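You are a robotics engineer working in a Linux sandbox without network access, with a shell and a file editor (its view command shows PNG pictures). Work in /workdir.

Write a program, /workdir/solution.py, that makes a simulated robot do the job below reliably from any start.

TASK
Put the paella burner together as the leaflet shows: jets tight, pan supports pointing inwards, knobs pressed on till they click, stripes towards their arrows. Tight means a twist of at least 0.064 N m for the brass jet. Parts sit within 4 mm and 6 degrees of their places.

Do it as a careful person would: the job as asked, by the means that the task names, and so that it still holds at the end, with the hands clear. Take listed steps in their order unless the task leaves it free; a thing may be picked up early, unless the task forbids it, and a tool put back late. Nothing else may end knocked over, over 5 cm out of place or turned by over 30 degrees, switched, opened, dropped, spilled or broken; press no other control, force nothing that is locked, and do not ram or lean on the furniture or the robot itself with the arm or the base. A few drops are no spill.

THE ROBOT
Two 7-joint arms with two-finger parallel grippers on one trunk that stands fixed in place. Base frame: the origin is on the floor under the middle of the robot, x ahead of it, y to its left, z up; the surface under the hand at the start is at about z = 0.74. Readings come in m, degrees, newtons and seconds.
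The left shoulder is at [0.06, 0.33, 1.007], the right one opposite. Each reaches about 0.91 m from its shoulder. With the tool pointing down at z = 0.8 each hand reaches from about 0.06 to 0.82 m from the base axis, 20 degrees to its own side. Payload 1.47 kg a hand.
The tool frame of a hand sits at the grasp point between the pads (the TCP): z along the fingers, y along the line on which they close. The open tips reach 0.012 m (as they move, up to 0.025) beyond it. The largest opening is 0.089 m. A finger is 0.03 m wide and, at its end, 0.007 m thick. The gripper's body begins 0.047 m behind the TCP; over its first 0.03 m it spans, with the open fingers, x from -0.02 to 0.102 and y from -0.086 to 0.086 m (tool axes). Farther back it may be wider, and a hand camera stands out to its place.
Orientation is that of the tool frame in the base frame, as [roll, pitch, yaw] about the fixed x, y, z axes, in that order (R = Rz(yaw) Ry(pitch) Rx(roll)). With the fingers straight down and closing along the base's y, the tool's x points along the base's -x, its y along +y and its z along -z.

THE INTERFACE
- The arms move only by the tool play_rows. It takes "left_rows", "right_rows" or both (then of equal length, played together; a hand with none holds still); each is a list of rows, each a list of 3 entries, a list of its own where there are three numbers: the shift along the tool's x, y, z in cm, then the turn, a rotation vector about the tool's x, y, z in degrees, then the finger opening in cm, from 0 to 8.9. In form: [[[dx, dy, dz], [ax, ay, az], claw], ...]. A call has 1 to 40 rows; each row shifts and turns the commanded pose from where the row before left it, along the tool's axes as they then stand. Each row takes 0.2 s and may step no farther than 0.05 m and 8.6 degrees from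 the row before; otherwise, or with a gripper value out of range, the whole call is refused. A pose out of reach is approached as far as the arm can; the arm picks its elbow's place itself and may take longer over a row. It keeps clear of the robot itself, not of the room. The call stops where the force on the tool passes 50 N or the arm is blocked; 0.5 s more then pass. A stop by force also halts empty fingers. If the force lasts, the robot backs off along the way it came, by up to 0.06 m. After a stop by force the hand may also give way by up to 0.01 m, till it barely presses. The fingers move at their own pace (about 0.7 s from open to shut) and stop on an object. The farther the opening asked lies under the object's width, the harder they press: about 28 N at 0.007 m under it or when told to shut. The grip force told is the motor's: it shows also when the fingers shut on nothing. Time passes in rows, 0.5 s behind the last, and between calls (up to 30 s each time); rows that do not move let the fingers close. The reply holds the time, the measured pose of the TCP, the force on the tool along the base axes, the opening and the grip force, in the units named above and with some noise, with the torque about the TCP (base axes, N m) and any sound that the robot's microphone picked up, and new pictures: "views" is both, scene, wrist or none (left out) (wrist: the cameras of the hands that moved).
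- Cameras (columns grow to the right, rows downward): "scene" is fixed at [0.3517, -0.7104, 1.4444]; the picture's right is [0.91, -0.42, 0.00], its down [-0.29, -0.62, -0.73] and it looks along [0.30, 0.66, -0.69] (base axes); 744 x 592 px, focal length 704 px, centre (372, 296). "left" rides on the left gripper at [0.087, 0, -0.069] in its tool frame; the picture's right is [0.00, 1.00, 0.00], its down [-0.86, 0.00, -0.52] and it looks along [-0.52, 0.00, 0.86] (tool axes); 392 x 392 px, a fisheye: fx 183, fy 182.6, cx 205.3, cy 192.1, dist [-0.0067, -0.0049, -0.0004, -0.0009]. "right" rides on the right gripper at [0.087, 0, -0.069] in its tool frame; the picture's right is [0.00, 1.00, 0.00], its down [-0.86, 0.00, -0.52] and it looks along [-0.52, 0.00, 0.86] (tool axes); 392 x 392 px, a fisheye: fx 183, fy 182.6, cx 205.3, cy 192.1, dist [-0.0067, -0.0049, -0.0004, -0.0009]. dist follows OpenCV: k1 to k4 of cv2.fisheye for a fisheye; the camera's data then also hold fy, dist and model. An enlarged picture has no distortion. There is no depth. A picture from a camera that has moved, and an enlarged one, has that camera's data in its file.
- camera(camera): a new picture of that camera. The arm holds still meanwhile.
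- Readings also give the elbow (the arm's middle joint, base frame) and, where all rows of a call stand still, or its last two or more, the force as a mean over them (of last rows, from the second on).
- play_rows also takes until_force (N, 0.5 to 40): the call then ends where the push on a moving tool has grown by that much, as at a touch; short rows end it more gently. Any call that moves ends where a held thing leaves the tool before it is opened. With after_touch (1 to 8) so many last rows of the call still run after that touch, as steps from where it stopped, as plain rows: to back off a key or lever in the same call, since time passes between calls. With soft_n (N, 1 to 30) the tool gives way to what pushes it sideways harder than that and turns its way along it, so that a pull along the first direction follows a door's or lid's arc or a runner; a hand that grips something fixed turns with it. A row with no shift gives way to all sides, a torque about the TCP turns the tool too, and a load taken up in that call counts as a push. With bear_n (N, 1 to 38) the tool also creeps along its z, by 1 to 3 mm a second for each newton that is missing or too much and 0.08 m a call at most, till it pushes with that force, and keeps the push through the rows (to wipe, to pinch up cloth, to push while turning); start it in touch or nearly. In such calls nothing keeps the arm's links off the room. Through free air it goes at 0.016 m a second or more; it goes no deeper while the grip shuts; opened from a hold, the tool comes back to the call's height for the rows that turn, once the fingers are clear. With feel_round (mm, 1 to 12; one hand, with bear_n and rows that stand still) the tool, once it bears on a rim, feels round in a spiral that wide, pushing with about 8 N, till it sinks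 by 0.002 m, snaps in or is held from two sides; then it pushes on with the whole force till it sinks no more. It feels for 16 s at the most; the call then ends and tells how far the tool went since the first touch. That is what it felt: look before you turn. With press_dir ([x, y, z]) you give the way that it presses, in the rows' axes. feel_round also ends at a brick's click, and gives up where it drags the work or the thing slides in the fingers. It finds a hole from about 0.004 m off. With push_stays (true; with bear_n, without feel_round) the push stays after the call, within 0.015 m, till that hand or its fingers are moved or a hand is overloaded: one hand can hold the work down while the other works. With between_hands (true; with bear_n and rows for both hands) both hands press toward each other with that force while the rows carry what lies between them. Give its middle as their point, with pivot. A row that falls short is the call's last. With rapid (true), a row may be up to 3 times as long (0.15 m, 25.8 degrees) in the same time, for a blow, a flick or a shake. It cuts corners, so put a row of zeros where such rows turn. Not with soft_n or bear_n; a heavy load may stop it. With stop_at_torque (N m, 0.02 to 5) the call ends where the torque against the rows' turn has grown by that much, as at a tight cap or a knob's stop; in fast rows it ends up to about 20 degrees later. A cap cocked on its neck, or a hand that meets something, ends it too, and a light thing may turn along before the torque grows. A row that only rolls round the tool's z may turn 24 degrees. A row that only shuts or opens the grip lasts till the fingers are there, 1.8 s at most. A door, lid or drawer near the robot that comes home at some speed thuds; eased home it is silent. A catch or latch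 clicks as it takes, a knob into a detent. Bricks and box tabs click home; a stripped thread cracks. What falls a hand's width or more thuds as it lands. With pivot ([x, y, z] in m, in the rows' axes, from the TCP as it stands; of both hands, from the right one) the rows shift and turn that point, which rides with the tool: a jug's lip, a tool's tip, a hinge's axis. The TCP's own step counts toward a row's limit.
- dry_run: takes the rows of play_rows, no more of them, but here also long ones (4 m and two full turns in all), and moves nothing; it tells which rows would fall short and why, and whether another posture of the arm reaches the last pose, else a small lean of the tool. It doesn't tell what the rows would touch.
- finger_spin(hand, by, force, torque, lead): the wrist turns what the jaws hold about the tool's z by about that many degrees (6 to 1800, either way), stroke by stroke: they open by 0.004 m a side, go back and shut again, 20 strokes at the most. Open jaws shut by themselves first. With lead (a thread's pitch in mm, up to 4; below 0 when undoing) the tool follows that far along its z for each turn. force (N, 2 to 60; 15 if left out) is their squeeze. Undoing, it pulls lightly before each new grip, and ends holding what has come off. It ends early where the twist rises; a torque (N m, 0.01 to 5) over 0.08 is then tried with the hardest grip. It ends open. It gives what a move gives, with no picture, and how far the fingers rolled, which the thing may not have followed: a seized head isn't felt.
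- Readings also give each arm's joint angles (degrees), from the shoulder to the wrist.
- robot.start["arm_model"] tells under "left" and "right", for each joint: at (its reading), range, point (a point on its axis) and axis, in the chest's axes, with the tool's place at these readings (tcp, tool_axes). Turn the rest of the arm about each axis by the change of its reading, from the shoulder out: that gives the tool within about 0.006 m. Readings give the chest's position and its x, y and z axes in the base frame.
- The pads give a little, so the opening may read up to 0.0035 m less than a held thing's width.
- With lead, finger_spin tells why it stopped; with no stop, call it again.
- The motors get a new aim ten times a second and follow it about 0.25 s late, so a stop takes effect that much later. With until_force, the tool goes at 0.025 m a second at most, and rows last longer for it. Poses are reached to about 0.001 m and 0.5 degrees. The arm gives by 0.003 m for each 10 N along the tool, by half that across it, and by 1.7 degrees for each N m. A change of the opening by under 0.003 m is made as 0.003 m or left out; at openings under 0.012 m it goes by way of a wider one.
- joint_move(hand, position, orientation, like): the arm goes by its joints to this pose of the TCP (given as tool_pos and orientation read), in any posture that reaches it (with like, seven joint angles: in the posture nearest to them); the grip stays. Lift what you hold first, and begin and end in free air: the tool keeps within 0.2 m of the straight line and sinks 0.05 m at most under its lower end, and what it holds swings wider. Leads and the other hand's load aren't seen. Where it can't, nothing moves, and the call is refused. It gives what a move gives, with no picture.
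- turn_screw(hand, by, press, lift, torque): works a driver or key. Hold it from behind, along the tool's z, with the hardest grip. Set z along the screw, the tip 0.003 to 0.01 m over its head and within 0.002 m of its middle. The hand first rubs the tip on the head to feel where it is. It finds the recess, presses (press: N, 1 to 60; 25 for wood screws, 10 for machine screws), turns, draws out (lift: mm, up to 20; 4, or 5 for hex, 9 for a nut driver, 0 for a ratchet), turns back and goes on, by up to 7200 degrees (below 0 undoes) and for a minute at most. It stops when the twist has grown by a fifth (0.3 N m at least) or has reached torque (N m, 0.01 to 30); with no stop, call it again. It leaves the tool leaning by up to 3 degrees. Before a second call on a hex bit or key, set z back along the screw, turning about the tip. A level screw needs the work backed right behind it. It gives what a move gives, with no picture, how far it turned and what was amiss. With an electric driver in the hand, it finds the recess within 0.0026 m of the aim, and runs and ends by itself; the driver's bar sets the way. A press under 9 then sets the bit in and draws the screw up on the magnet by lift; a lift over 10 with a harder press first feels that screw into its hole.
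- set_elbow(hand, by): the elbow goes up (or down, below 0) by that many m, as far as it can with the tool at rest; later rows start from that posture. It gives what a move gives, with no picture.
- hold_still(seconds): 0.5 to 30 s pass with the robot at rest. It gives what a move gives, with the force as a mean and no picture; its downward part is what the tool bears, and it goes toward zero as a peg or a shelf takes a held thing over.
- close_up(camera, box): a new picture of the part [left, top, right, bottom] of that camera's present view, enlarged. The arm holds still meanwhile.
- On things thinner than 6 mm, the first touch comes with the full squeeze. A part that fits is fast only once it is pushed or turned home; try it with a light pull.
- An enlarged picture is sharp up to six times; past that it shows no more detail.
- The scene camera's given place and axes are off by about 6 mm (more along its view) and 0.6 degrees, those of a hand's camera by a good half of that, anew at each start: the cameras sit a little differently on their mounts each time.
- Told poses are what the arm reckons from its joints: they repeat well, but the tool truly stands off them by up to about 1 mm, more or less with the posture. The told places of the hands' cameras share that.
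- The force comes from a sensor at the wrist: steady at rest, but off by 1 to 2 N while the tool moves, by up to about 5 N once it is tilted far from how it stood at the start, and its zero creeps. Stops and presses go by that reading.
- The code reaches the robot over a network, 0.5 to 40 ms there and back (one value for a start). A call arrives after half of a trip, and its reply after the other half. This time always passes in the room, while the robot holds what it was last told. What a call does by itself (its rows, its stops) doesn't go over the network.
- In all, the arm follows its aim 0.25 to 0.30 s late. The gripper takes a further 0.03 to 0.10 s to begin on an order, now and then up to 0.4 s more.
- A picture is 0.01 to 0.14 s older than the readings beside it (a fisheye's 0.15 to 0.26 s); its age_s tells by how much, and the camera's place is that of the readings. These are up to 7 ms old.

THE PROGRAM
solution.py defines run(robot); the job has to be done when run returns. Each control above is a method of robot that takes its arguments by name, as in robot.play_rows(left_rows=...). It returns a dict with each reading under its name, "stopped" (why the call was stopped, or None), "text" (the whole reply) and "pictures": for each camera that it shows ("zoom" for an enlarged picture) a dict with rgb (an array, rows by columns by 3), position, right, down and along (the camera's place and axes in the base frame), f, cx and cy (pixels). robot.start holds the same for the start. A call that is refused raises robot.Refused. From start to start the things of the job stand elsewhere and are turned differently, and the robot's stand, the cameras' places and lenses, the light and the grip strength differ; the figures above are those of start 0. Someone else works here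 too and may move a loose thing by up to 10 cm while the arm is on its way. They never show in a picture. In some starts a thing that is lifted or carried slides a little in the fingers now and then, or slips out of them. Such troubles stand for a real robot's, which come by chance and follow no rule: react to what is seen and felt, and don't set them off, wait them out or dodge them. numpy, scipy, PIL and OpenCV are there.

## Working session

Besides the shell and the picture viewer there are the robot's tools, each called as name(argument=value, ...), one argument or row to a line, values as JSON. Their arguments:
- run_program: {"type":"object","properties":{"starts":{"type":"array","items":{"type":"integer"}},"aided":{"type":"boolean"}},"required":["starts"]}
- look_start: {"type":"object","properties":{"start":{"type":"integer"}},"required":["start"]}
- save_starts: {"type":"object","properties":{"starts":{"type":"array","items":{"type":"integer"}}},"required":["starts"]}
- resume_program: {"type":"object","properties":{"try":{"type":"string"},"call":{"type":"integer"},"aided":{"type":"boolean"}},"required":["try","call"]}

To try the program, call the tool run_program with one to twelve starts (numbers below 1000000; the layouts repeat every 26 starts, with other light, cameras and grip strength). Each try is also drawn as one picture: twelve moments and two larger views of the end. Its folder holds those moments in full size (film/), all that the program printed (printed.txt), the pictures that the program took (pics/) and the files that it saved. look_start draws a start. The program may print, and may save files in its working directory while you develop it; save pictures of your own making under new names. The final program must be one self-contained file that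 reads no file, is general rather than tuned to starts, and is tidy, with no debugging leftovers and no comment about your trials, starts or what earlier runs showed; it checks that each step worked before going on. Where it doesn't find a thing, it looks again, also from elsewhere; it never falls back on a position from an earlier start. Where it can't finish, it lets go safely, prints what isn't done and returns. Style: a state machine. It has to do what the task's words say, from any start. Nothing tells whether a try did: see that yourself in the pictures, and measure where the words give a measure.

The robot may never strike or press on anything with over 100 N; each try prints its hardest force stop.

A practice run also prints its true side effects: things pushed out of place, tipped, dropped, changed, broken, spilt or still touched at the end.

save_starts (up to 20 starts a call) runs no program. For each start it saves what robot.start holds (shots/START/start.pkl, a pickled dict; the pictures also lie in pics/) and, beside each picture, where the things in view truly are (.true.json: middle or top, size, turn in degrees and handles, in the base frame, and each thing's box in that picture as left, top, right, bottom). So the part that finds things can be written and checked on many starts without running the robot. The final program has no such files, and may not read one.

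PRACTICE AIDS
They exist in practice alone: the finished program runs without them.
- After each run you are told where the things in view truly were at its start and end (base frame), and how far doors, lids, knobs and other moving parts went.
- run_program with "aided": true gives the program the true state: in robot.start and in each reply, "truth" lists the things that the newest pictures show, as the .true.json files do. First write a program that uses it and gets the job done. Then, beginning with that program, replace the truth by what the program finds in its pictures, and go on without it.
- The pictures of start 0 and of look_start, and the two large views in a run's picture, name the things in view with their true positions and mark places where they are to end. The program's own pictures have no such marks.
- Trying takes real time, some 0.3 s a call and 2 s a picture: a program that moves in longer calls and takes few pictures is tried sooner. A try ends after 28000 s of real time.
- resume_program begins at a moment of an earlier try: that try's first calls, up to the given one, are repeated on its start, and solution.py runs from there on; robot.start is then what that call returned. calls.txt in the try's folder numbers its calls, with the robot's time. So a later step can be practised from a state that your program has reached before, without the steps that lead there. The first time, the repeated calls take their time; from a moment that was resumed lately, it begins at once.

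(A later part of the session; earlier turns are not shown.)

```bash
cd /workdir && cat src/a_geometry.py src/b_shapes.py src/c_views.py
```

```text
import contextlib
import functools
import itertools
from typing import NamedTuple

import cv2
import numpy as np
from scipy import ndimage
from scipy.spatial import ConvexHull, cKDTree
from scipy.spatial.transform import Rotation

# ----------------------------------------------------------------------------------------------
# Geometry. Lengths are in millimetres, angles in degrees, poses are 4 x 4 matrices.
# ----------------------------------------------------------------------------------------------

EX, EY, EZ = np.eye(3)


def unit(v):
    v = np.asarray(v, float)
    return v / np.maximum(np.linalg.norm(v, axis=-1, keepdims=True), 1e-12)


def wrap(angle):
    return (angle + 180.0) % 360.0 - 180.0


def heading(v):
    return float(np.degrees(np.arctan2(v[1], v[0])))


def toward(angle):
    return np.array([np.cos(np.radians(angle)), np.sin(np.radians(angle)), 0.0])


def angle_between(a, b):
    return float(np.degrees(np.arccos(np.clip(unit(a) @ unit(b), -1.0, 1.0))))


def rotation(vector):
    return cv2.Rodrigues(np.radians(np.asarray(vector, float)))[0]


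def rotation_vector(matrix):
    return Rotation.from_matrix(matrix).as_rotvec(degrees=True)


def pose(position=(0, 0, 0), turn=None):
    result = np.eye(4)
    result[:3, 3] = position
    if turn is not None:
        result[:3, :3] = turn
    return result


def shift(x=0.0, y=0.0, z=0.0):
    return pose((x, y, z))


def spin(axis, angle):
    return pose(turn=rotation(axis * angle))


def inverse(frame):
    return pose(-frame[:3, :3].T @ frame[:3, 3], frame[:3, :3].T)


def apply(frame, points):
    return np.asarray(points, float) @ frame[:3, :3].T + frame[:3, 3]


def swing(a, b):
    """The shortest rotation that takes direction a to direction b."""
    return rotation(unit(np.cross(a, b)) * angle_between(a, b))


def pointing_down(position, head, lean=0.0):
    """A tool pose with the camera towards `head`; a positive lean raises the camera's side."""
    return pose(position) @ spin(EZ, head) @ spin(EY, -lean) @ spin(EX, 180.0)


def split_turn(turn):
    """A tool orientation as a horizontal lean vector and the heading before that lean."""
    lean = swing(-EZ, turn[:, 2])
    return rotation_vector(lean), heading(lean.T @ turn[:, 0])


def join_turn(lean, head):
    return rotation(lean) @ pointing_down((0, 0, 0), head)[:3, :3]


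# ----------------------------------------------------------------------------------------------
# Shapes: unions of convex pieces, with the edges that they show to a camera.
# ----------------------------------------------------------------------------------------------

class Shape:
    """A rigid body in its own frame. It serves to match pictures and to keep clear of things."""

    def __init__(self):
        self.pieces = []        # (planes, centre, radius) of each convex piece
        self.hulls = []         # the corners of each convex piece
        self.lines = []         # straight edges as pairs of points
        self.lathes = []        # (frame, profile) of round pieces
        self.hoops = []         # (radius, tube radius, height) of bent tubes

    def hull(self, corners):
        planes = np.unique(ConvexHull(corners).equations.round(5), axis=0)
        centre = (corners.min(0) + corners.max(0)) / 2
        self.pieces.append((planes, centre, np.linalg.norm(corners - centre, axis=1).max()))
        self.hulls.append(corners)
        return self

    def corners(self):
        return np.vstack(self.hulls)

    def reach(self):
        """Half the body's greatest extent."""
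        return np.ptp(self.corners, axis=0).max() / 2

    def inside(self):
        """Points spread through the body."""
        return np.vstack([hull.mean(0) + k * (hull - hull.mean(0)) for hull in self.hulls for k in (0.5, 0.85)])

    def mark(self, corners, frame=np.eye(4)):
        """A flat, closed outline that has no body."""
        corners = apply(frame, corners)
        self.lines += list(zip(corners, np.roll(corners, -1, 0)))
        return self

    def prism(self, outline, low, high, frame=np.eye(4), edges=True):
        below, above = (apply(frame, [(x, y, z) for x, y in outline]) for z in (low, high))
        self.hull(np.vstack([below, above]))
        if edges:
            self.mark(below).mark(above).lines.extend(zip(below, above))
        return self

    def box(self, x, y, z, frame=np.eye(4), edges=True):
        return self.prism([(x[0], y[0]), (x[1], y[0]), (x[1], y[1]), (x[0], y[1])], *z, frame, edges)

    def lathe(self, profile, frame=np.eye(4), edges=True, solid=True):
        """A round piece about z, from (radius, height) pairs in rising order."""
        profile = np.array(profile, float)
        around = np.radians(np.arange(0, 360, 360 / (16 if profile[:, 0].max() < 30 else 48)))
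        for pair in zip(profile, profile[1:]) if solid else ():
            if pair[1][1] > pair[0][1]:
                self.hull(apply(frame, [(r * np.cos(a), r * np.sin(a), z) for r, z in pair for a in around]))
        if edges:
            self.lathes.append((frame, profile))
        return self

    def hoop(self, radius, tube, height):
        section = [(tube * np.cos(a), tube * np.sin(a)) for a in np.radians(np.arange(0, 360, 45))]
        for a in range(0, 360, 15):
            self.hull(np.array([toward(b) * (radius + r) + EZ * (height + z)
                                  for b in (a, a + 15) for r, z in section]))
        self.hoops.append((radius, tube, height))
        return self

    def edges(self, eye, spacing):
        """Points and tangents along all edges and outlines as seen from `eye`, hidden or not."""
        lines, points, tangents = list(self.lines), [], []

        def circle(radius):
            count = max(12, int(2 * np.pi * radius / spacing))
            a = np.arange(count) * 2 * np.pi / count
            return np.c_[np.cos(a), np.sin(a), 0 * a], np.c_[-np.sin(a), np.cos(a), 0 * a]

        for frame, profile in self.lathes:
            seen_from = apply(inverse(frame), eye)
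            for r, z in profile:
                out, along = circle(r)
                points.append(apply(frame, out * r + EZ * z))
                tangents.append(along @ frame[:3, :3].T)
            for (r0, z0), (r1, z1) in zip(profile, profile[1:]):
                if z1 - z0 > spacing:
                    cosine = (r0 + (r1 - r0) * (seen_from[2] - z0) / (z1 - z0)) / max(np.hypot(*seen_from[:2]), 1e-6)
                    for side in (-1, 1) if abs(cosine) < 1 else ():
                        out = toward(heading(seen_from) + side * np.degrees(np.arccos(cosine)))
                        lines.append(apply(frame, [out * r0 + EZ * z0, out * r1 + EZ * z1]))
        for radius, tube, height in self.hoops:
            out, along = circle(radius)
            middle = out * radius + EZ * height
            across = unit(np.cross(along, eye - middle))
            points += [middle + tube * across, middle - tube * across]
            tangents += [along, along]
        for a, b in lines:
            length = np.linalg.norm(b - a)
            count = max(1, int(length / spacing))
            steps = (np.arange(count) + 0.5) / count
            inset = min(0.8 / max(length, 1e-6), 0.3)
            points.append(a + np.outer(inset + steps * (1 - 2 * inset), b - a))
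            tangents.append(np.tile(unit(b - a), (count, 1)))
        return np.vstack(points), np.vstack(tangents)

    def hides(self, points, eye, swell=-0.25):
        """Which points this shape hides from `eye`, if it were thicker by `swell`."""
        hidden = np.zeros(len(points), bool)
        rays = eye - points
        lengths = (rays ** 2).sum(1)
        for planes, centre, radius in self.pieces:
            closest = np.clip(((centre - points) * rays).sum(1) / lengths, 0, 1)
            miss = np.linalg.norm(points + closest[:, None] * rays - centre, axis=1)
            near = np.flatnonzero((miss < radius + 2 * max(swell, 0)) & ~hidden)
            if near.size:
                outside = points[near] @ planes[:, :3].T + planes[:, 3] - swell
                slope = rays[near] @ planes[:, :3].T
                crossing = -outside / np.where(np.abs(slope) < 1e-9, 1e-9, slope)
                enter = np.where(slope <= -1e-9, crossing, 0).max(1).clip(0)
                leave = np.where(slope > -1e-9, crossing, 1).min(1).clip(None, 1)
                hidden[near] = enter < leave
        return hidden

    def gap(self, points, limit=30.0):
        """About how near the points come to this shape (below 0 inside it), up to `limit`."""
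        low, high = points.min(0), points.max(0)
        for planes, centre, radius in self.pieces:
            if np.linalg.norm(centre - np.clip(centre, low, high)) < radius + max(limit, 0):
                near = points[((points - centre) ** 2).sum(1) < (radius + max(limit, 0)) ** 2]
                if len(near):
                    limit = min(limit, (near @ planes[:, :3].T + planes[:, 3]).max(1).min())
        return limit


# ----------------------------------------------------------------------------------------------
# Pictures, and fitting shapes to their edges.
# ----------------------------------------------------------------------------------------------

def sample(image, pixels):
    """Bilinear look-up at an array of pixels of any shape; zero outside the picture."""
    flat = np.asarray(pixels, np.float32).reshape(-1, 2)
    padded = np.vstack([flat, np.zeros((-len(flat) % 256, 2), np.float32)]).reshape(-1, 256, 2)
    values = cv2.remap(image, padded, None, cv2.INTER_LINEAR)
    return values.reshape(-1, *image.shape[2:])[:len(flat)].reshape(*pixels.shape[:-1], *image.shape[2:])


def hidden_by(bodies, points, eye):
    hidden = np.zeros(len(points), bool)
    for shape, frame in bodies:
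        back = inverse(frame)
        hidden[~hidden] = shape.hides(apply(back, points[~hidden]), apply(back, eye), swell=1.0)
    return hidden


class View:
    """One undistorted picture with its camera and the things known to stand in its way."""

    def __init__(self, rgb, frame, focal, centre, blockers=()):
        self.rgb, self.frame, self.focal = np.asarray(rgb, np.float32), frame, focal
        self.centre, self.size = np.asarray(centre, float), np.array(self.rgb.shape[1::-1])
        self.blockers = list(blockers)
        tone = np.log(cv2.GaussianBlur(self.rgb, (0, 0), 1.0) + 30.0)
        self.slope_x, self.slope_y = (cv2.Sobel(tone, cv2.CV_32F, *d, ksize=3) / 8 for d in ((1, 0), (0, 1)))
        xx, yy, xy = ((a * b).sum(2) for a, b in ((self.slope_x,) * 2, (self.slope_y,) * 2, (self.slope_x, self.slope_y)))
        self.faint = max(0.02, 2.2 * float(np.sqrt(np.percentile(xx + yy, 35))))
        self.grain = np.dstack([xx - yy, 2 * xy]) / (xx + yy + (2 * self.faint) ** 2)[..., None]

    @property
    def eye(self):
        return self.frame[:3, 3]

    def project(self, points, frame=None):
        local = apply(inverse(self.frame if frame is None else frame), points)
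        return local[..., :2] / np.maximum(local[..., 2:], 1.0) * self.focal + self.centre

    def ray(self, pixels):
        flat = (np.asarray(pixels, float) - self.centre) / self.focal
        return np.concatenate([flat, np.ones_like(flat[..., :1])], -1) @ self.frame[:3, :3].T

    def on_level(self, pixels, height):
        rays = self.ray(pixels)
        return self.eye + rays * ((height - self.eye[2]) / np.minimum(rays[..., 2:], -1e-3))

    def scale(self, point):
        """Pixels per millimetre at a point."""
        return self.focal / max(apply(inverse(self.frame), point)[2], 1.0)

    def shows(self, points, others=(), border=3):
        pixels = self.project(points)
        seen = ((pixels > border) & (pixels < self.size - 1 - border)).all(1)
        seen[seen] = ~hidden_by([*self.blockers, *others], points[seen], self.eye)
        return seen

    def outline(self, shape, frame, others=(), pixels_apart=5.0):
        """The visible edge points of a shape, in its own frame, and their normals in the picture."""
        eye = apply(inverse(frame), self.eye)
        middle = apply(frame, np.mean([centre for _, centre, _ in shape.pieces], 0))
        points, tangents = shape.edges(eye, pixels_apart / self.scale(middle))
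        seen = np.linalg.norm(np.cross(tangents, unit(eye - points)), axis=1) > 0.3
        seen[seen] = self.shows(apply(frame, points[seen]), others)
        seen[seen] = ~shape.hides(points[seen], eye)
        points, tangents = points[seen], tangents[seen]
        pixels = self.project(apply(frame, points))
        along = unit(self.project(apply(frame, points + 0.1 * tangents)) - pixels)
        even = np.ones(len(points), bool)
        for a, b in sorted(cKDTree(pixels).query_pairs(0.5 * pixels_apart)):
            even[b] &= not even[a]
        return points[even], along[even, ::-1] * (1, -1)

    def find_edges(self, pixels, normals, reach):
        """For each pixel, the offset along its normal to the likeliest edge, and that edge's weight."""
        offsets = np.arange(-reach - 1, reach + 1.01, 0.5)
        probes = pixels[:, None] + offsets[None, :, None] * normals[:, None]
        dx, dy = sample(self.slope_x, probes), sample(self.slope_y, probes)
        nx, ny = normals[:, 0, None, None], normals[:, 1, None, None]
        across = np.linalg.norm(dx * nx + dy * ny, axis=2)
        lengthwise = np.linalg.norm(dx * ny - dy * nx, axis=2)
        before, here, after = across[:, :-2], across[:, 1:-1], across[:, 2:]
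        peaks = (here >= before) & (here > after) & (here > self.faint) & (here > 1.8 * lengthwise[:, 1:-1])
        merit = peaks * np.sqrt(here) * np.exp(-0.7 * (offsets[1:-1] / reach) ** 2)
        best = np.arange(len(pixels)), merit.argmax(1)
        bend = np.minimum(before[best] - 2 * here[best] + after[best], -1e-9)
        found = offsets[1:-1][best[1]] + 0.25 * np.clip((before[best] - after[best]) / bend, -1, 1)
        return found, peaks[best] * here[best] / (here[best] + 2 * self.faint)


def stitch(views, focal=520.0, size=630):
    """Join views taken from one place into a single one that looks straight down."""
    frame = pose(views[0].eye, np.c_[-EY, -EX, -EZ])
    centre = np.full(2, (size - 1) / 2)
    grid = np.dstack([*np.meshgrid(*((np.arange(size) - centre[0]) / focal,) * 2), np.ones((size, size))])
    total, weights = np.zeros((size, size, 3)), np.zeros((size, size, 1))
    for view in views:
        pixels = view.project(apply(frame, 300.0 * grid))
        inside = np.clip(pixels, 0, view.size - 1)
        weight = np.minimum(inside, view.size - 1 - inside).min(2).clip(0, 12)
        weight = (weight + 0.01 / (1 + np.abs(pixels - inside).sum(2)))[..., None]
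        total, weights = total + weight * sample(view.rgb, inside), weights + weight
    return View(total / weights, frame, focal, centre, views[0].blockers)


def nudged(frame, motion, pivot):
    """A pose after a small shift and turn (six numbers, in the base's axes) about a point."""
    return pose(pivot + motion[:3], rotation(motion[3:])) @ pose(-pivot) @ frame


def middle_of(shape, frame):
    return apply(frame, np.mean([centre for _, centre, _ in shape.pieces], 0))


def agreement(views, shape, frame, others=(), tolerance=0.5):
    """The share of a shape's visible edges that the pictures bear out, and the number of points tried."""
    hits = []
    for view in views:
        points, normals = view.outline(shape, frame, others)
        if len(points):
            slack = max(1.2, tolerance * view.scale(middle_of(shape, frame)))
            found, weight = view.find_edges(view.project(apply(frame, points)), normals, slack)
            hits += list(np.minimum(weight / 0.55, 1.0) * (np.abs(found) <= slack))
    return (float(np.mean(hits)) if len(hits) >= 12 else 0.0), len(hits)


def search(view, shape, frames, span, others=(), step=None):
    """Slide each trial pose over a level square of half-width `span`; (score, pose) pairs, best first."""
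    scale = view.scale(middle_of(shape, frames[0]))
    step = step or max(1.5 / scale, span / 12)
    grain = cv2.GaussianBlur(view.grain, (0, 0), max(0.7, 0.6 * step * scale))
    line = np.arange(-span, span + step / 2, step)
    shifts = np.array([(x, y, 0.0) for x in line for y in line])
    results = []
    for frame in frames:
        points, normals = view.outline(shape, frame, others, pixels_apart=max(3.0, 1.2 * scale))
        if len(points) >= 12:
            keep = slice(None, None, 1 + len(points) // 250)
            points, normals = apply(frame, points[keep]), normals[keep]
            wanted = np.c_[normals[:, 0] ** 2 - normals[:, 1] ** 2, 2 * normals[:, 0] * normals[:, 1]]
            scores = (sample(grain, view.project(points[None] + shifts[:, None])) * wanted).sum((1, 2))
            results.append((scores.max() / (len(points) + 8), pose(shifts[scores.argmax()]) @ frame))
    return sorted(results, key=lambda result: -result[0])


def sweep(view, shape, frames):
    """Like `search`, over the whole of a view that looks straight down. The poses stand over the origin."""
    grain = cv2.GaussianBlur(cv2.resize(view.grain, None, fx=1 / 3, fy=1 / 3, interpolation=cv2.INTER_AREA), (0, 0), 0.9)
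    size, results = 2 * cv2.getOptimalDFTSize(len(grain)), []
    spectrum = np.fft.fft2(grain[..., 0] + 1j * grain[..., 1], (size, size))
    for frame in frames:
        frame = shift(*view.eye[:2]) @ frame
        points, normals = view.outline(shape, frame)
        cells = np.round((view.project(apply(frame, points)) - view.centre) / 3).astype(int)
        stencil = np.zeros((size, size), complex)
        np.add.at(stencil, (cells[:, 1], cells[:, 0]), (normals[:, 0] + 1j * normals[:, 1]) ** 2)
        scores = np.fft.ifft2(spectrum * np.fft.fft2(stencil).conj()).real[:len(grain), :len(grain)]
        row, column = np.unravel_index(scores.argmax(), scores.shape)
        place = view.on_level((3 * column + 1, 3 * row + 1), apply(frame, points)[:, 2].mean())
        results.append((scores.max() / len(points), shift(*(place - view.eye)[:2]) @ frame))
    return sorted(results, key=lambda result: -result[0])


def refine(views, shape, frame, freedom, others=(), reaches=(2.5, 1.5, 0.9, 0.6, 0.5)):
    """Move a pose onto the edges seen. Each row of `freedom` is a motion, as large as is to be expected."""
    freedom, total = np.asarray(freedom, float), np.zeros(len(freedom))
    for reach in reaches:
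        pivot = middle_of(shape, frame)
        slopes, misses, weights = [], [], []
        for view in views:
            points, normals = view.outline(shape, frame, others, pixels_apart=4.0)
            if len(points):
                scale = view.scale(pivot)
                pixels = view.project(apply(frame, points))
                found, weight = view.find_edges(pixels, normals, max(1.5, reach * scale))
                moved = [view.project(apply(nudged(frame, 0.01 * motion, pivot), points)) for motion in freedom]
                slopes.append(np.stack([((m - pixels) * normals).sum(1) * 100 / scale for m in moved], 1))
                misses.append(found / scale)
                weights.append(weight)
        if not slopes:
            break
        step = robust_step(np.vstack(slopes), np.concatenate(misses), np.concatenate(weights), total, reach)
        total += step
        frame = nudged(frame, step @ freedom, pivot)
    return frame


def robust_step(slopes, misses, weights, total, reach):
    """The least-squares step that ignores stray edges and is drawn gently towards the first guess."""
    step = np.zeros(slopes.shape[1])
    for width in np.array([1.0, 0.6, 0.4, 0.3, 0.3]) * reach:
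        weight = weights / (1 + ((misses - slopes @ step) / width) ** 2) ** 2
        step = np.linalg.solve(slopes.T @ (slopes * weight[:, None]) + np.eye(len(step)),
                               slopes.T @ (weight * misses) - total)
    return step


def calibrate(views, shape, frame):
    """Find a fixed shape's pose and the error in the camera's mounting, from views from several sides."""
    body_freedom = np.diag([5.0, 5.0, 0.1, 0.0, 0.0, 2.0])
    mount_freedom = np.diag([4.0, 4.0, 6.0, 0.5, 0.5, 0.5])
    mount, total, told = np.eye(4), np.zeros(12), [view.frame for view in views]

    def remount(motion):
        return mount @ pose(motion[:3], rotation(motion[3:]))

    for reach in (16.0, 6.0, 2.0, 1.2, 0.8, 0.6, 0.5):
        slopes, misses, weights = [], [], []
        for view, camera in zip(views, told):
            points, normals = view.outline(shape, frame)
            world, scale = apply(frame, points), view.scale(frame[:3, 3])
            pixels = view.project(world)
            if reach > 3:
                trials = [pose(view.frame[:3, 2] * reach * k) @ frame @ spin(EZ, reach * a)
                          for k in (-0.6, -0.3, 0, 0.3, 0.6) for a in (-0.08, 0, 0.08)]
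                guess = search(view, shape, trials, reach, step=reach / 12)[0][1]
                found, weight = ((view.project(apply(guess, points)) - pixels) * normals).sum(1), np.ones(len(points))
            else:
                found, weight = view.find_edges(pixels, normals, max(1.5, reach * scale))
            moved = [view.project(apply(nudged(frame, 0.01 * m, frame[:3, 3]), points)) for m in body_freedom]
            moved += [view.project(world, camera @ remount(0.01 * m)) for m in mount_freedom]
            slopes.append(np.stack([((m - pixels) * normals).sum(1) * 100 / scale for m in moved], 1))
            misses.append(found / scale)
            weights.append(weight)
        step = robust_step(np.vstack(slopes), np.concatenate(misses), np.concatenate(weights), total, reach)
        total += step
        frame, mount = nudged(frame, step[:6] @ body_freedom, frame[:3, 3]), remount(step[6:] @ mount_freedom)
        for view, camera in zip(views, told):
            view.frame = camera @ mount
    return frame, mount
```

```bash
cd /workdir && cat src/d_parts.py src/e_arm.py
```

```text
# ----------------------------------------------------------------------------------------------
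# The burner kit. The stand's origin is on the table under the dish's middle, its x axis points
# away from the valve block. A part's origin is on its underside, its z axis is up when fitted.
# ----------------------------------------------------------------------------------------------

TABLE_LEVEL = 740.0
BOARD_THICKNESS = 10.0
DISH_FLOOR, STUD_TOP, BLOCK_TOP, SPINDLE_TOP, SOCKET_TOP, RING_BED = 20.0, 31.0, 37.0, 45.5, 44.0, 44.0
RING_RADIUS = {"small ring": 45.0, "large ring": 92.0}
STUDS = [shift(-45.0, 0, DISH_FLOOR), shift(-92.0, 0, DISH_FLOOR)]
SPINDLES = [shift(-153.0, y, BLOCK_TOP) for y in (32.0, -32.0)]
SOCKETS = [spin(EZ, angle) @ shift(117.0, 0, DISH_FLOOR) for angle in (45, -45, 135, -135)]
HOLDERS = [shift(x, y, BOARD_THICKNESS) @ spin(EZ, -90) for x in (45.0, 115.0) for y in (30.0, -90.0)]


def stand_shape():
    shape = Shape().lathe([(134.6, 8), (134.6, DISH_FLOOR)], edges=False)
    shape.lathe([(134.6, 26.5)], solid=False).lathe([(131.7, DISH_FLOOR), (131.7, 26.7)], solid=False)
    for a in range(0, 360, 15):
        shape.prism([toward(b)[:2] * r for b in (a, a + 15) for r in (133, 134.6)], 8, 26.5, edges=False)
    shape.box((-180.8, -125.1), (-59.8, 59.8), (0, BLOCK_TOP), edges=False)
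    shape.mark([(-180.8, -59.8, 37), (-125.1, -59.8, 37), (-125.1, 59.8, 37), (-180.8, 59.8, 37)])
    shape.box((-159, -147), (-90, -59), (16, 30), edges=False)
    for stud in STUDS:
        shape.lathe([(2.9, 0), (2.9, 9.2), (2.1, STUD_TOP - DISH_FLOOR)], stud)
    for spindle in SPINDLES:
        shape.lathe([(2.7, 0), (2.7, SPINDLE_TOP - BLOCK_TOP)], spindle)
        shape.mark([(17.5, 0, 0.2), (26.4, -4.3, 0.2), (26.4, 4.3, 0.2)], spindle)
    for socket in SOCKETS:
        shape.box((-12.2, 12.2), (-9.2, 9.2), (0, 24), socket)
        shape.mark([(-8.3, -5.2, 24), (8.3, -5.2, 24), (8.3, 5.2, 24), (-8.3, 5.2, 24)], socket)
    for radius, angle in ((45, 50), (45, -50), (92, 75), (92, -75)):
        saddle = spin(EZ, angle) @ shift(x=radius)
        shape.box((-15.8, 15.8), (-4.6, 4.6), (DISH_FLOOR, 43.5), saddle)
        for s in (1, -1):
            shape.prism([(s * 11.2, 43.5), (s * 15.8, 43.5), (s * 15.8, 57), (s * 11.2, 52.3)], -4.6, 4.6,
                        saddle @ spin(EX, 90))
    return shape


def board_shape():
    return Shape().box((-160, 160), (-135, 135), (0, BOARD_THICKNESS))


def with_holders(shape):
    for holder in HOLDERS:
        shape.box((-12.5, 12.5), (-9.5, 9.5), (0, 30), holder)
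    return shape


def ring_shape(radius):
    """The brass block lies towards -x, with its hole underneath."""
    return Shape().hoop(radius, 9.0, 9.0).box((-radius - 11.8, -radius + 11.8), (-19, 19), (0, 22))


def collar_shape():
    shape = Shape().lathe([(12, 0), (12, 24)])
    return shape.lathe([(8.7, 0)], solid=False).lathe([(8.7, 24)], solid=False)


def knob_shape():
    """The stripe lies towards +x."""
    shape = Shape().lathe([(15, 0), (15, 9)]).box((-14, 14), (-4.8, 4.8), (9, 24))
    return shape.mark([(1.8, -1.65, 24.1), (13.7, -1.65, 24.1), (13.7, 1.65, 24.1), (1.8, 1.65, 24.1)])


def support_shape():
    """The arm points towards -x."""
    shape = Shape().box((-7.7, 7.7), (-4.7, 4.7), (0, 76))
    return shape.prism([(-7.7, 56), (-7.7, 75.7), (-55.5, 75), (-55.5, 65.5)], -4.7, 4.7, spin(EX, 90))


SHAPES = {
    "stand": stand_shape(),
    "jet": Shape().lathe([(7.8, 0), (7.8, 20), (4.75, 22), (4.6, 33.6)]),
    "collar": collar_shape(),
    "small ring": ring_shape(RING_RADIUS["small ring"]),
    "large ring": ring_shape(RING_RADIUS["large ring"]),
    "support": support_shape(),
    "knob": knob_shape(),
    "board": board_shape(),
    "rack": with_holders(board_shape()),
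}
COLLAR_TOP = Shape().lathe([(12, 0), (12, 24)], edges=False).lathe([(12, 24)]).lathe([(8.7, 24)])
HOLDER_BLOCKS = with_holders(Shape())

# How the small parts can rest on a level floor, with their middle over the origin.
# A round part that lies on its side is taken to have its x axis up.
RESTS = {
    "jet": [shift(), shift(z=7.8) @ spin(EY, -90) @ shift(z=-15)],
    "collar": [shift(), shift(z=12) @ spin(EY, -90) @ shift(z=-12)],
    "knob": [shift(), shift(z=24) @ spin(EX, 180)],
    "support": [shift(z=4.7) @ spin(EX, side) @ shift(x=12, z=-50) for side in (90, -90)],
}
ROUND = ("jet", "collar")


# ----------------------------------------------------------------------------------------------
# The gripper, in the tool frame.
# ----------------------------------------------------------------------------------------------

PAD_HALF_WIDTH = 15.5


def tip_length(opening):
    """How far the finger tips reach beyond the grasp point."""
    return 12.0 + 55.0 * (np.sqrt(1 - ((opening - 18.0) / 110.0) ** 2) - 0.7644)


@functools.lru_cache(maxsize=64)
def gripper_shape(opening, camera=False):
    half, tip = opening / 2, tip_length(opening)
    shape = Shape()
    for s in (1, -1):
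        shape.box((-PAD_HALF_WIDTH, PAD_HALF_WIDTH), (s * half, s * (half + 7)), (tip - 38, tip))
        shape.box((-8, 8), (s * (half + 7), s * (half + 14.5)), (tip - 40, tip - 7))
        link = [(half + 3, tip - 40), (half + 16, tip - 38), (half + 43, tip - 70), (half + 43, tip - 84), (20, -85)]
        shape.prism([(s * y, z) for y, z in link], -11, 11, pose(turn=np.c_[EY, EZ, EX]))
    shape.prism([(-22, -47), (22, -47), (38, -150), (-38, -150)], -52, 52, spin(EX, 90))
    shape.box((-55, -33), (-25, 25), (-120, -80))
    if camera:
        shape.prism([(72, -75), (92, -63), (108, -86), (88, -98)], -13, 13, spin(EX, 90))
    return shape


# ----------------------------------------------------------------------------------------------
# The arms.
# ----------------------------------------------------------------------------------------------

WIDE_OPEN = 88.0
CLEAR_LEVEL = TABLE_LEVEL + 115.0       # what stays above this level passes over everything in the kit
UPPER_ARM, FOREARM, WRIST_OFFSET, HAND_LENGTH = 351.1, 297.7, 76.0, 247.0
FULL_STRETCH, FULL_TWIST = 640.0, 145.0


class Setback(Exception):
    """A step did not work out."""


def above(tool, height):
    """A tool pose drawn back upwards, as straight as the pads allow."""
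    return pose(height * unit(EZ - tool[2, 1] * tool[:3, 1])) @ tool


class Arm:
    """One arm with its gripper and camera. Its poses are in a frame that both arms share."""

    def __init__(self, robot, side):
        self.robot, self.side, self.sign = robot, side, 1 if side == "left" else -1
        self.shoulder = 1000 * np.array(robot.start["chest position"]) + (60.0, 330.0 * self.sign, 0.0)
        self.lens = robot.start["pictures"][side]
        self.bias = np.zeros(3)         # from what this arm reckons to the shared frame
        self.opening = WIDE_OPEN        # as ordered; `width` is as measured
        self.load = []                  # what it holds, as a shape and its pose in the tool frame
        self.free_push = 0.0            # the upward force read at rest in free air
        self.reply = robot.start
        axes = Rotation.from_matrix(np.c_[self.lens["right"], self.lens["down"], self.lens["along"]]).as_matrix()
        self.mount = inverse(self.tool) @ pose(1000 * np.asarray(self.lens["position"]), axes)

    # Readings

    @property
    def tool(self):
        turn = Rotation.from_euler("xyz", self.reply[self.side + "_orientation"], degrees=True).as_matrix()
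        return pose(1000 * np.array(self.reply[self.side + "_tool_pos"]) + self.bias, turn)

    @property
    def width(self):
        return 1000 * self.reply[self.side + "_width"]

    @property
    def push(self):
        return self.reply[self.side + "_ft_force"][2]

    # Reach

    def bearing(self, position):
        return heading(position - self.shoulder)

    def strain(self, tools):
        """For many tool poses, with the elbow up: the stretch to the wrist, and its twist and sideways bend."""
        along, camera = tools[:, :3, 2], tools[:, :3, 0]
        hub = tools[:, :3, 3] - HAND_LENGTH * along - self.shoulder
        level = unit(np.cross(EZ, hub))
        out = unit(np.cross(along, level))
        for _ in range(4):
            wrist = hub - WRIST_OFFSET * out
            stretch = np.linalg.norm(wrist, axis=1, keepdims=True)
            cosine = (UPPER_ARM ** 2 + stretch ** 2 - FOREARM ** 2) / (2 * UPPER_ARM * stretch)
            dip = np.arccos(cosine.clip(-1, 1)) + np.radians(12.7)
            forearm = unit(wrist) * np.cos(dip) - np.cross(unit(wrist), level) * np.sin(dip)
            hinge = np.cross(forearm, along)
            hinge = unit(hinge * np.sign((hinge * level).sum(1, keepdims=True)) + 0.3 * level)
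            out = unit(np.cross(along, hinge))
        twist = np.degrees(np.arctan2((np.cross(camera, out) * along).sum(1), (out * camera).sum(1)))
        return stretch[:, 0], twist, np.degrees(np.arccos((hinge * level).sum(1).clip(-1, 1)))

    def effort(self, tools):
        """For many tool poses, how awkward each is for the arm: infinite where it cannot work there."""
        efforts = np.full(len(tools), np.inf)
        lean = np.degrees(np.arccos(-tools[:, 2, 2].clip(-1, 1)))
        fair = (lean < 66.0) & (np.abs(tools[:, 2, 1]) < 0.45) & (self.sign * tools[:, 1, 3] > -220.0)
        stretch, twist, bend = self.strain(tools[fair])
        stretch = np.maximum(stretch, self.strain(shift(z=60.0) @ tools[fair])[0])
        effort = 0.4 * ((lean[fair] / 60) ** 2 + (twist / FULL_TWIST) ** 4 + (bend / 60) ** 2
                        + ((stretch - 500) / (FULL_STRETCH - 500)) ** 6)
        within = (np.abs(stretch - 480) < FULL_STRETCH - 480) & (np.abs(twist) < FULL_TWIST) & (bend < 70.0)
        efforts[fair] = np.where(within, effort, np.inf)
        return efforts

    def within_reach(self, tool):
        """A pose drawn in towards the shoulder as far as it is out of reach."""
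        for _ in range(3):
            excess = self.strain(tool[None])[0][0] - FULL_STRETCH
            tool = pose(-max(excess, 0.0) * toward(self.bearing(tool[:3, 3]))) @ tool
        return tool

    # Moves

    def play(self, poses, **options):
        """Run through poses, one a row, until the robot stops the call."""
        steps = [inverse(a) @ b for a, b in zip([self.tool, *poses], poses)]
        rows = [[(step[:3, 3] / 10).tolist(), rotation_vector(step[:3, :3]).tolist(), self.opening / 10]
                for step in steps]
        for first in range(0, len(rows), 40):
            self.reply = self.robot.play_rows(**{self.side + "_rows": rows[first:first + 40]}, **options)
            if self.reply["stopped"]:
                break
        if self.load and self.width < 4.0:
            raise Setback(f"the part slipped out of the {self.side} hand")
        return self.reply["stopped"]

    def leg(self, start, goal, pace=45.0, unwind=False):
        """Poses along a straight line, eased in and out. `unwind` turns the way that spares the last joint."""
        (lean, head), (goal_lean, goal_head) = split_turn(start[:3, :3]), split_turn(goal[:3, :3])
        turn = wrap(goal_head - head)
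        if unwind:
            bearing, goal_bearing = self.bearing(start[:3, 3]), self.bearing(goal[:3, 3])
            twist = self.sign * self.reply[self.side + "_joint angles"][6]
            wanted = wrap(goal_head - goal_bearing) - twist + goal_bearing - bearing
            turn += 360 * round((wanted - turn) / 360)
        way = goal[:3, 3] - start[:3, 3]
        rows = max(np.linalg.norm(way) / pace, (np.linalg.norm(goal_lean - lean) + abs(turn)) / 8.4)
        shares = np.cumsum([0.4] + [1.0] * int(np.ceil(rows - 0.8)) + [0.4])
        return [pose(start[:3, 3] + k * way, join_turn(lean + k * (goal_lean - lean), head + k * turn))
                for k in shares / shares[-1]]

    def move(self, poses):
        stopped = self.play(poses + poses[-1:] * 2)
        if stopped or np.linalg.norm(self.tool[:3, 3] - poses[-1][:3, 3]) > 6.0:
            raise Setback(f"the {self.side} arm did not get where it was sent: {stopped or 'it fell short'}")

    def raised(self, tool):
        """A pose lifted as far as it takes for the hand and its load to pass over everything."""
        bodies = [(gripper_shape(round(self.width), True), np.eye(4)), *self.load]
        lowest = min(apply(tool @ frame, shape.corners)[:, 2].min() for shape, frame in bodies)
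        return self.within_reach(shift(z=max(0.0, CLEAR_LEVEL - lowest)) @ tool)

    def rise(self):
        if self.raised(self.tool)[2, 3] > self.tool[2, 3] + 8.0:
            self.move(self.leg(self.tool, self.raised(self.tool), 25.0))

    def travel(self, goal, opening=None):
        """Go through the free air above the kit to a pose or, if that is lower, to right over it."""
        self.rise()
        self.opening = opening or self.opening
        self.move([self.raised(tool) for tool in self.leg(self.tool, self.raised(goal), 40.0, unwind=True)])

    def feel_to(self, goal, force=3.0, pace=5.0):
        """Go straight to a pose, slowly. True if a touch stopped the tool on the way."""
        return bool(self.play(self.leg(self.tool, goal, pace) + [goal], until_force=force))

    def lower(self, goal, entry=8.0, beyond=0.0):
        """Feel the way down to a pose, and slowly from the `entry` height on to so far `beyond` it."""
        for height, pace in ((65.0, 5.0), (entry + 4.0, 5.0), (-beyond, 1.5)):
            if self.tool[2, 3] > goal[2, 3] + height + 2.0:
                if self.feel_to(above(goal, height), pace=pace):
                    break
                if height < 65.0 and np.linalg.norm((self.tool - above(goal, height))[:2, 3]) > 0.5:
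                    self.play([above(goal, height)] * 2)

    def bear(self, force, **options):
        """Press straight down. Returns what was heard."""
        self.play([self.tool] * 8, bear_n=force, press_dir=(-self.tool[2, :3]).tolist(), **options)
        return self.reply.get("heard")

    def ease(self):
        """Take back a push, till the tool barely presses."""
        for _ in range(6):
            if self.push - self.free_push > 2.5:
                self.play([shift(z=0.42 * (self.push - self.free_push)) @ self.tool] * 2)

    def grip(self, opening):
        self.opening = float(opening)
        self.play([self.tool])

    def let_go(self, opening):
        self.ease()
        self.load = []
        self.grip(opening)

    def park(self):
        """Wait high at the arm's own side, in a plain posture with the elbow up."""
        goal = pointing_down(self.shoulder + (330.0, 70.0 * self.sign, 0.0), 0.0)
        if np.linalg.norm(self.tool[:3, 3] - goal[:3, 3]) > 10.0:
            self.travel(goal)
        if abs(self.reply[self.side + "_joint angles"][2]) > 25.0:
            with contextlib.suppress(self.robot.Refused):
                self.reply = self.robot.joint_move(
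                    hand=self.side, position=((goal[:3, 3] - self.bias) / 1000).tolist(),
                    orientation=[180.0, 0.0, 0.0], like=[-12.0, -27.0, 0.0, 136.0, 0.0, 71.0, -12.0])

    # Pictures

    def settle(self):
        self.reply = self.robot.hold_still(seconds=0.5)
        self.free_push = self.push

    def look(self, point, radius, past_load=True):
        """An enlarged picture of a ball round a point."""
        camera = self.tool @ self.mount
        x, y, z = (apply(inverse(camera), point) + radius * np.array([EX, -EX, EY, -EY])).T
        off_axis = np.arctan2(np.hypot(x, y), z) / np.maximum(np.hypot(x, y), 1e-6)
        pixels = np.c_[x, y] * off_axis[:, None] * self.lens["f"] + (self.lens["cx"], self.lens["cy"])
        size = self.lens["rgb"].shape[0]
        box = np.r_[pixels.min(0).clip(0, size - 20), pixels.max(0).clip(20, size)]
        picture = self.robot.close_up(camera=self.side, box=box.round().tolist())["pictures"]["zoom"]
        blockers = [(gripper_shape(round(self.width)), np.eye(4)), *self.load * past_load]
        return View(picture["rgb"], camera, picture["f"], (picture["cx"] - 0.5, picture["cy"] - 0.5),
                    [(shape, self.tool @ frame) for shape, frame in blockers])

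    def overview(self, x, y):
        """A picture from high above a place, or as near to it as the arm gets, looking straight down."""
        tool = pointing_down((0, 0, 0), 0.0, 12.0)
        self.travel(pose((x, y, TABLE_LEVEL + 350.0) - apply(tool, self.mount[:3, 3])) @ tool, WIDE_OPEN)
        self.settle()
        x, y = apply(self.tool, self.mount[:3, 3])[:2]
        return stitch([self.look((x + dx, y + dy, TABLE_LEVEL), 125.0) for dx in (-105, 105) for dy in (-105, 105)])

    def viewpoint(self, point, side_angle, distance):
        """A pose in reach that looks at a point, with the camera turned so far from the arm's line; or None."""
        bearing = self.bearing(point)
        for lean in (0.0, 12.0, 24.0, 36.0):
            turn = join_turn(toward(bearing - 90.0) * lean, bearing + side_angle)
            tool = pose(point - turn @ (self.mount[:3, 3] + distance * unit((-0.4, 0.0, 0.9))), turn)
            if np.isfinite(self.effort(tool[None])[0]):
                return tool
        return None

    def look_from(self, tool, point, radius):
        self.travel(tool)
        self.settle()
        return self.look(point, radius)

    def study(self, shape, frame, others):
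        """Two close pictures of a thing, from sides on which it shows well."""
        points = apply(frame, shape.inside[::7])
        middle, radius = (points.min(0) + points.max(0)) / 2, np.ptp(points, axis=0).max() / 2 + 26.0
        sights = []
        for side_angle in range(-120, 121, 20):
            tool = self.viewpoint(middle, side_angle, 165.0 + radius)
            if tool is not None:
                hidden = hidden_by(others, points, apply(tool, self.mount[:3, 3])).mean()
                sights.append((side_angle, tool, hidden + 0.1 * self.effort(tool[None])[0]))
        if len(sights) < 2:
            raise Setback(f"the {self.side} arm cannot get a close look")
        pair = min(itertools.combinations(sights, 2), key=lambda p: p[0][2] + p[1][2] - min(p[1][0] - p[0][0], 100) / 200)
        pair = sorted(pair, key=lambda sight: -(sight[1][:3, 0] @ self.tool[:3, 0]))
        return [self.look_from(tool, middle, radius) for _, tool, _ in pair]
```

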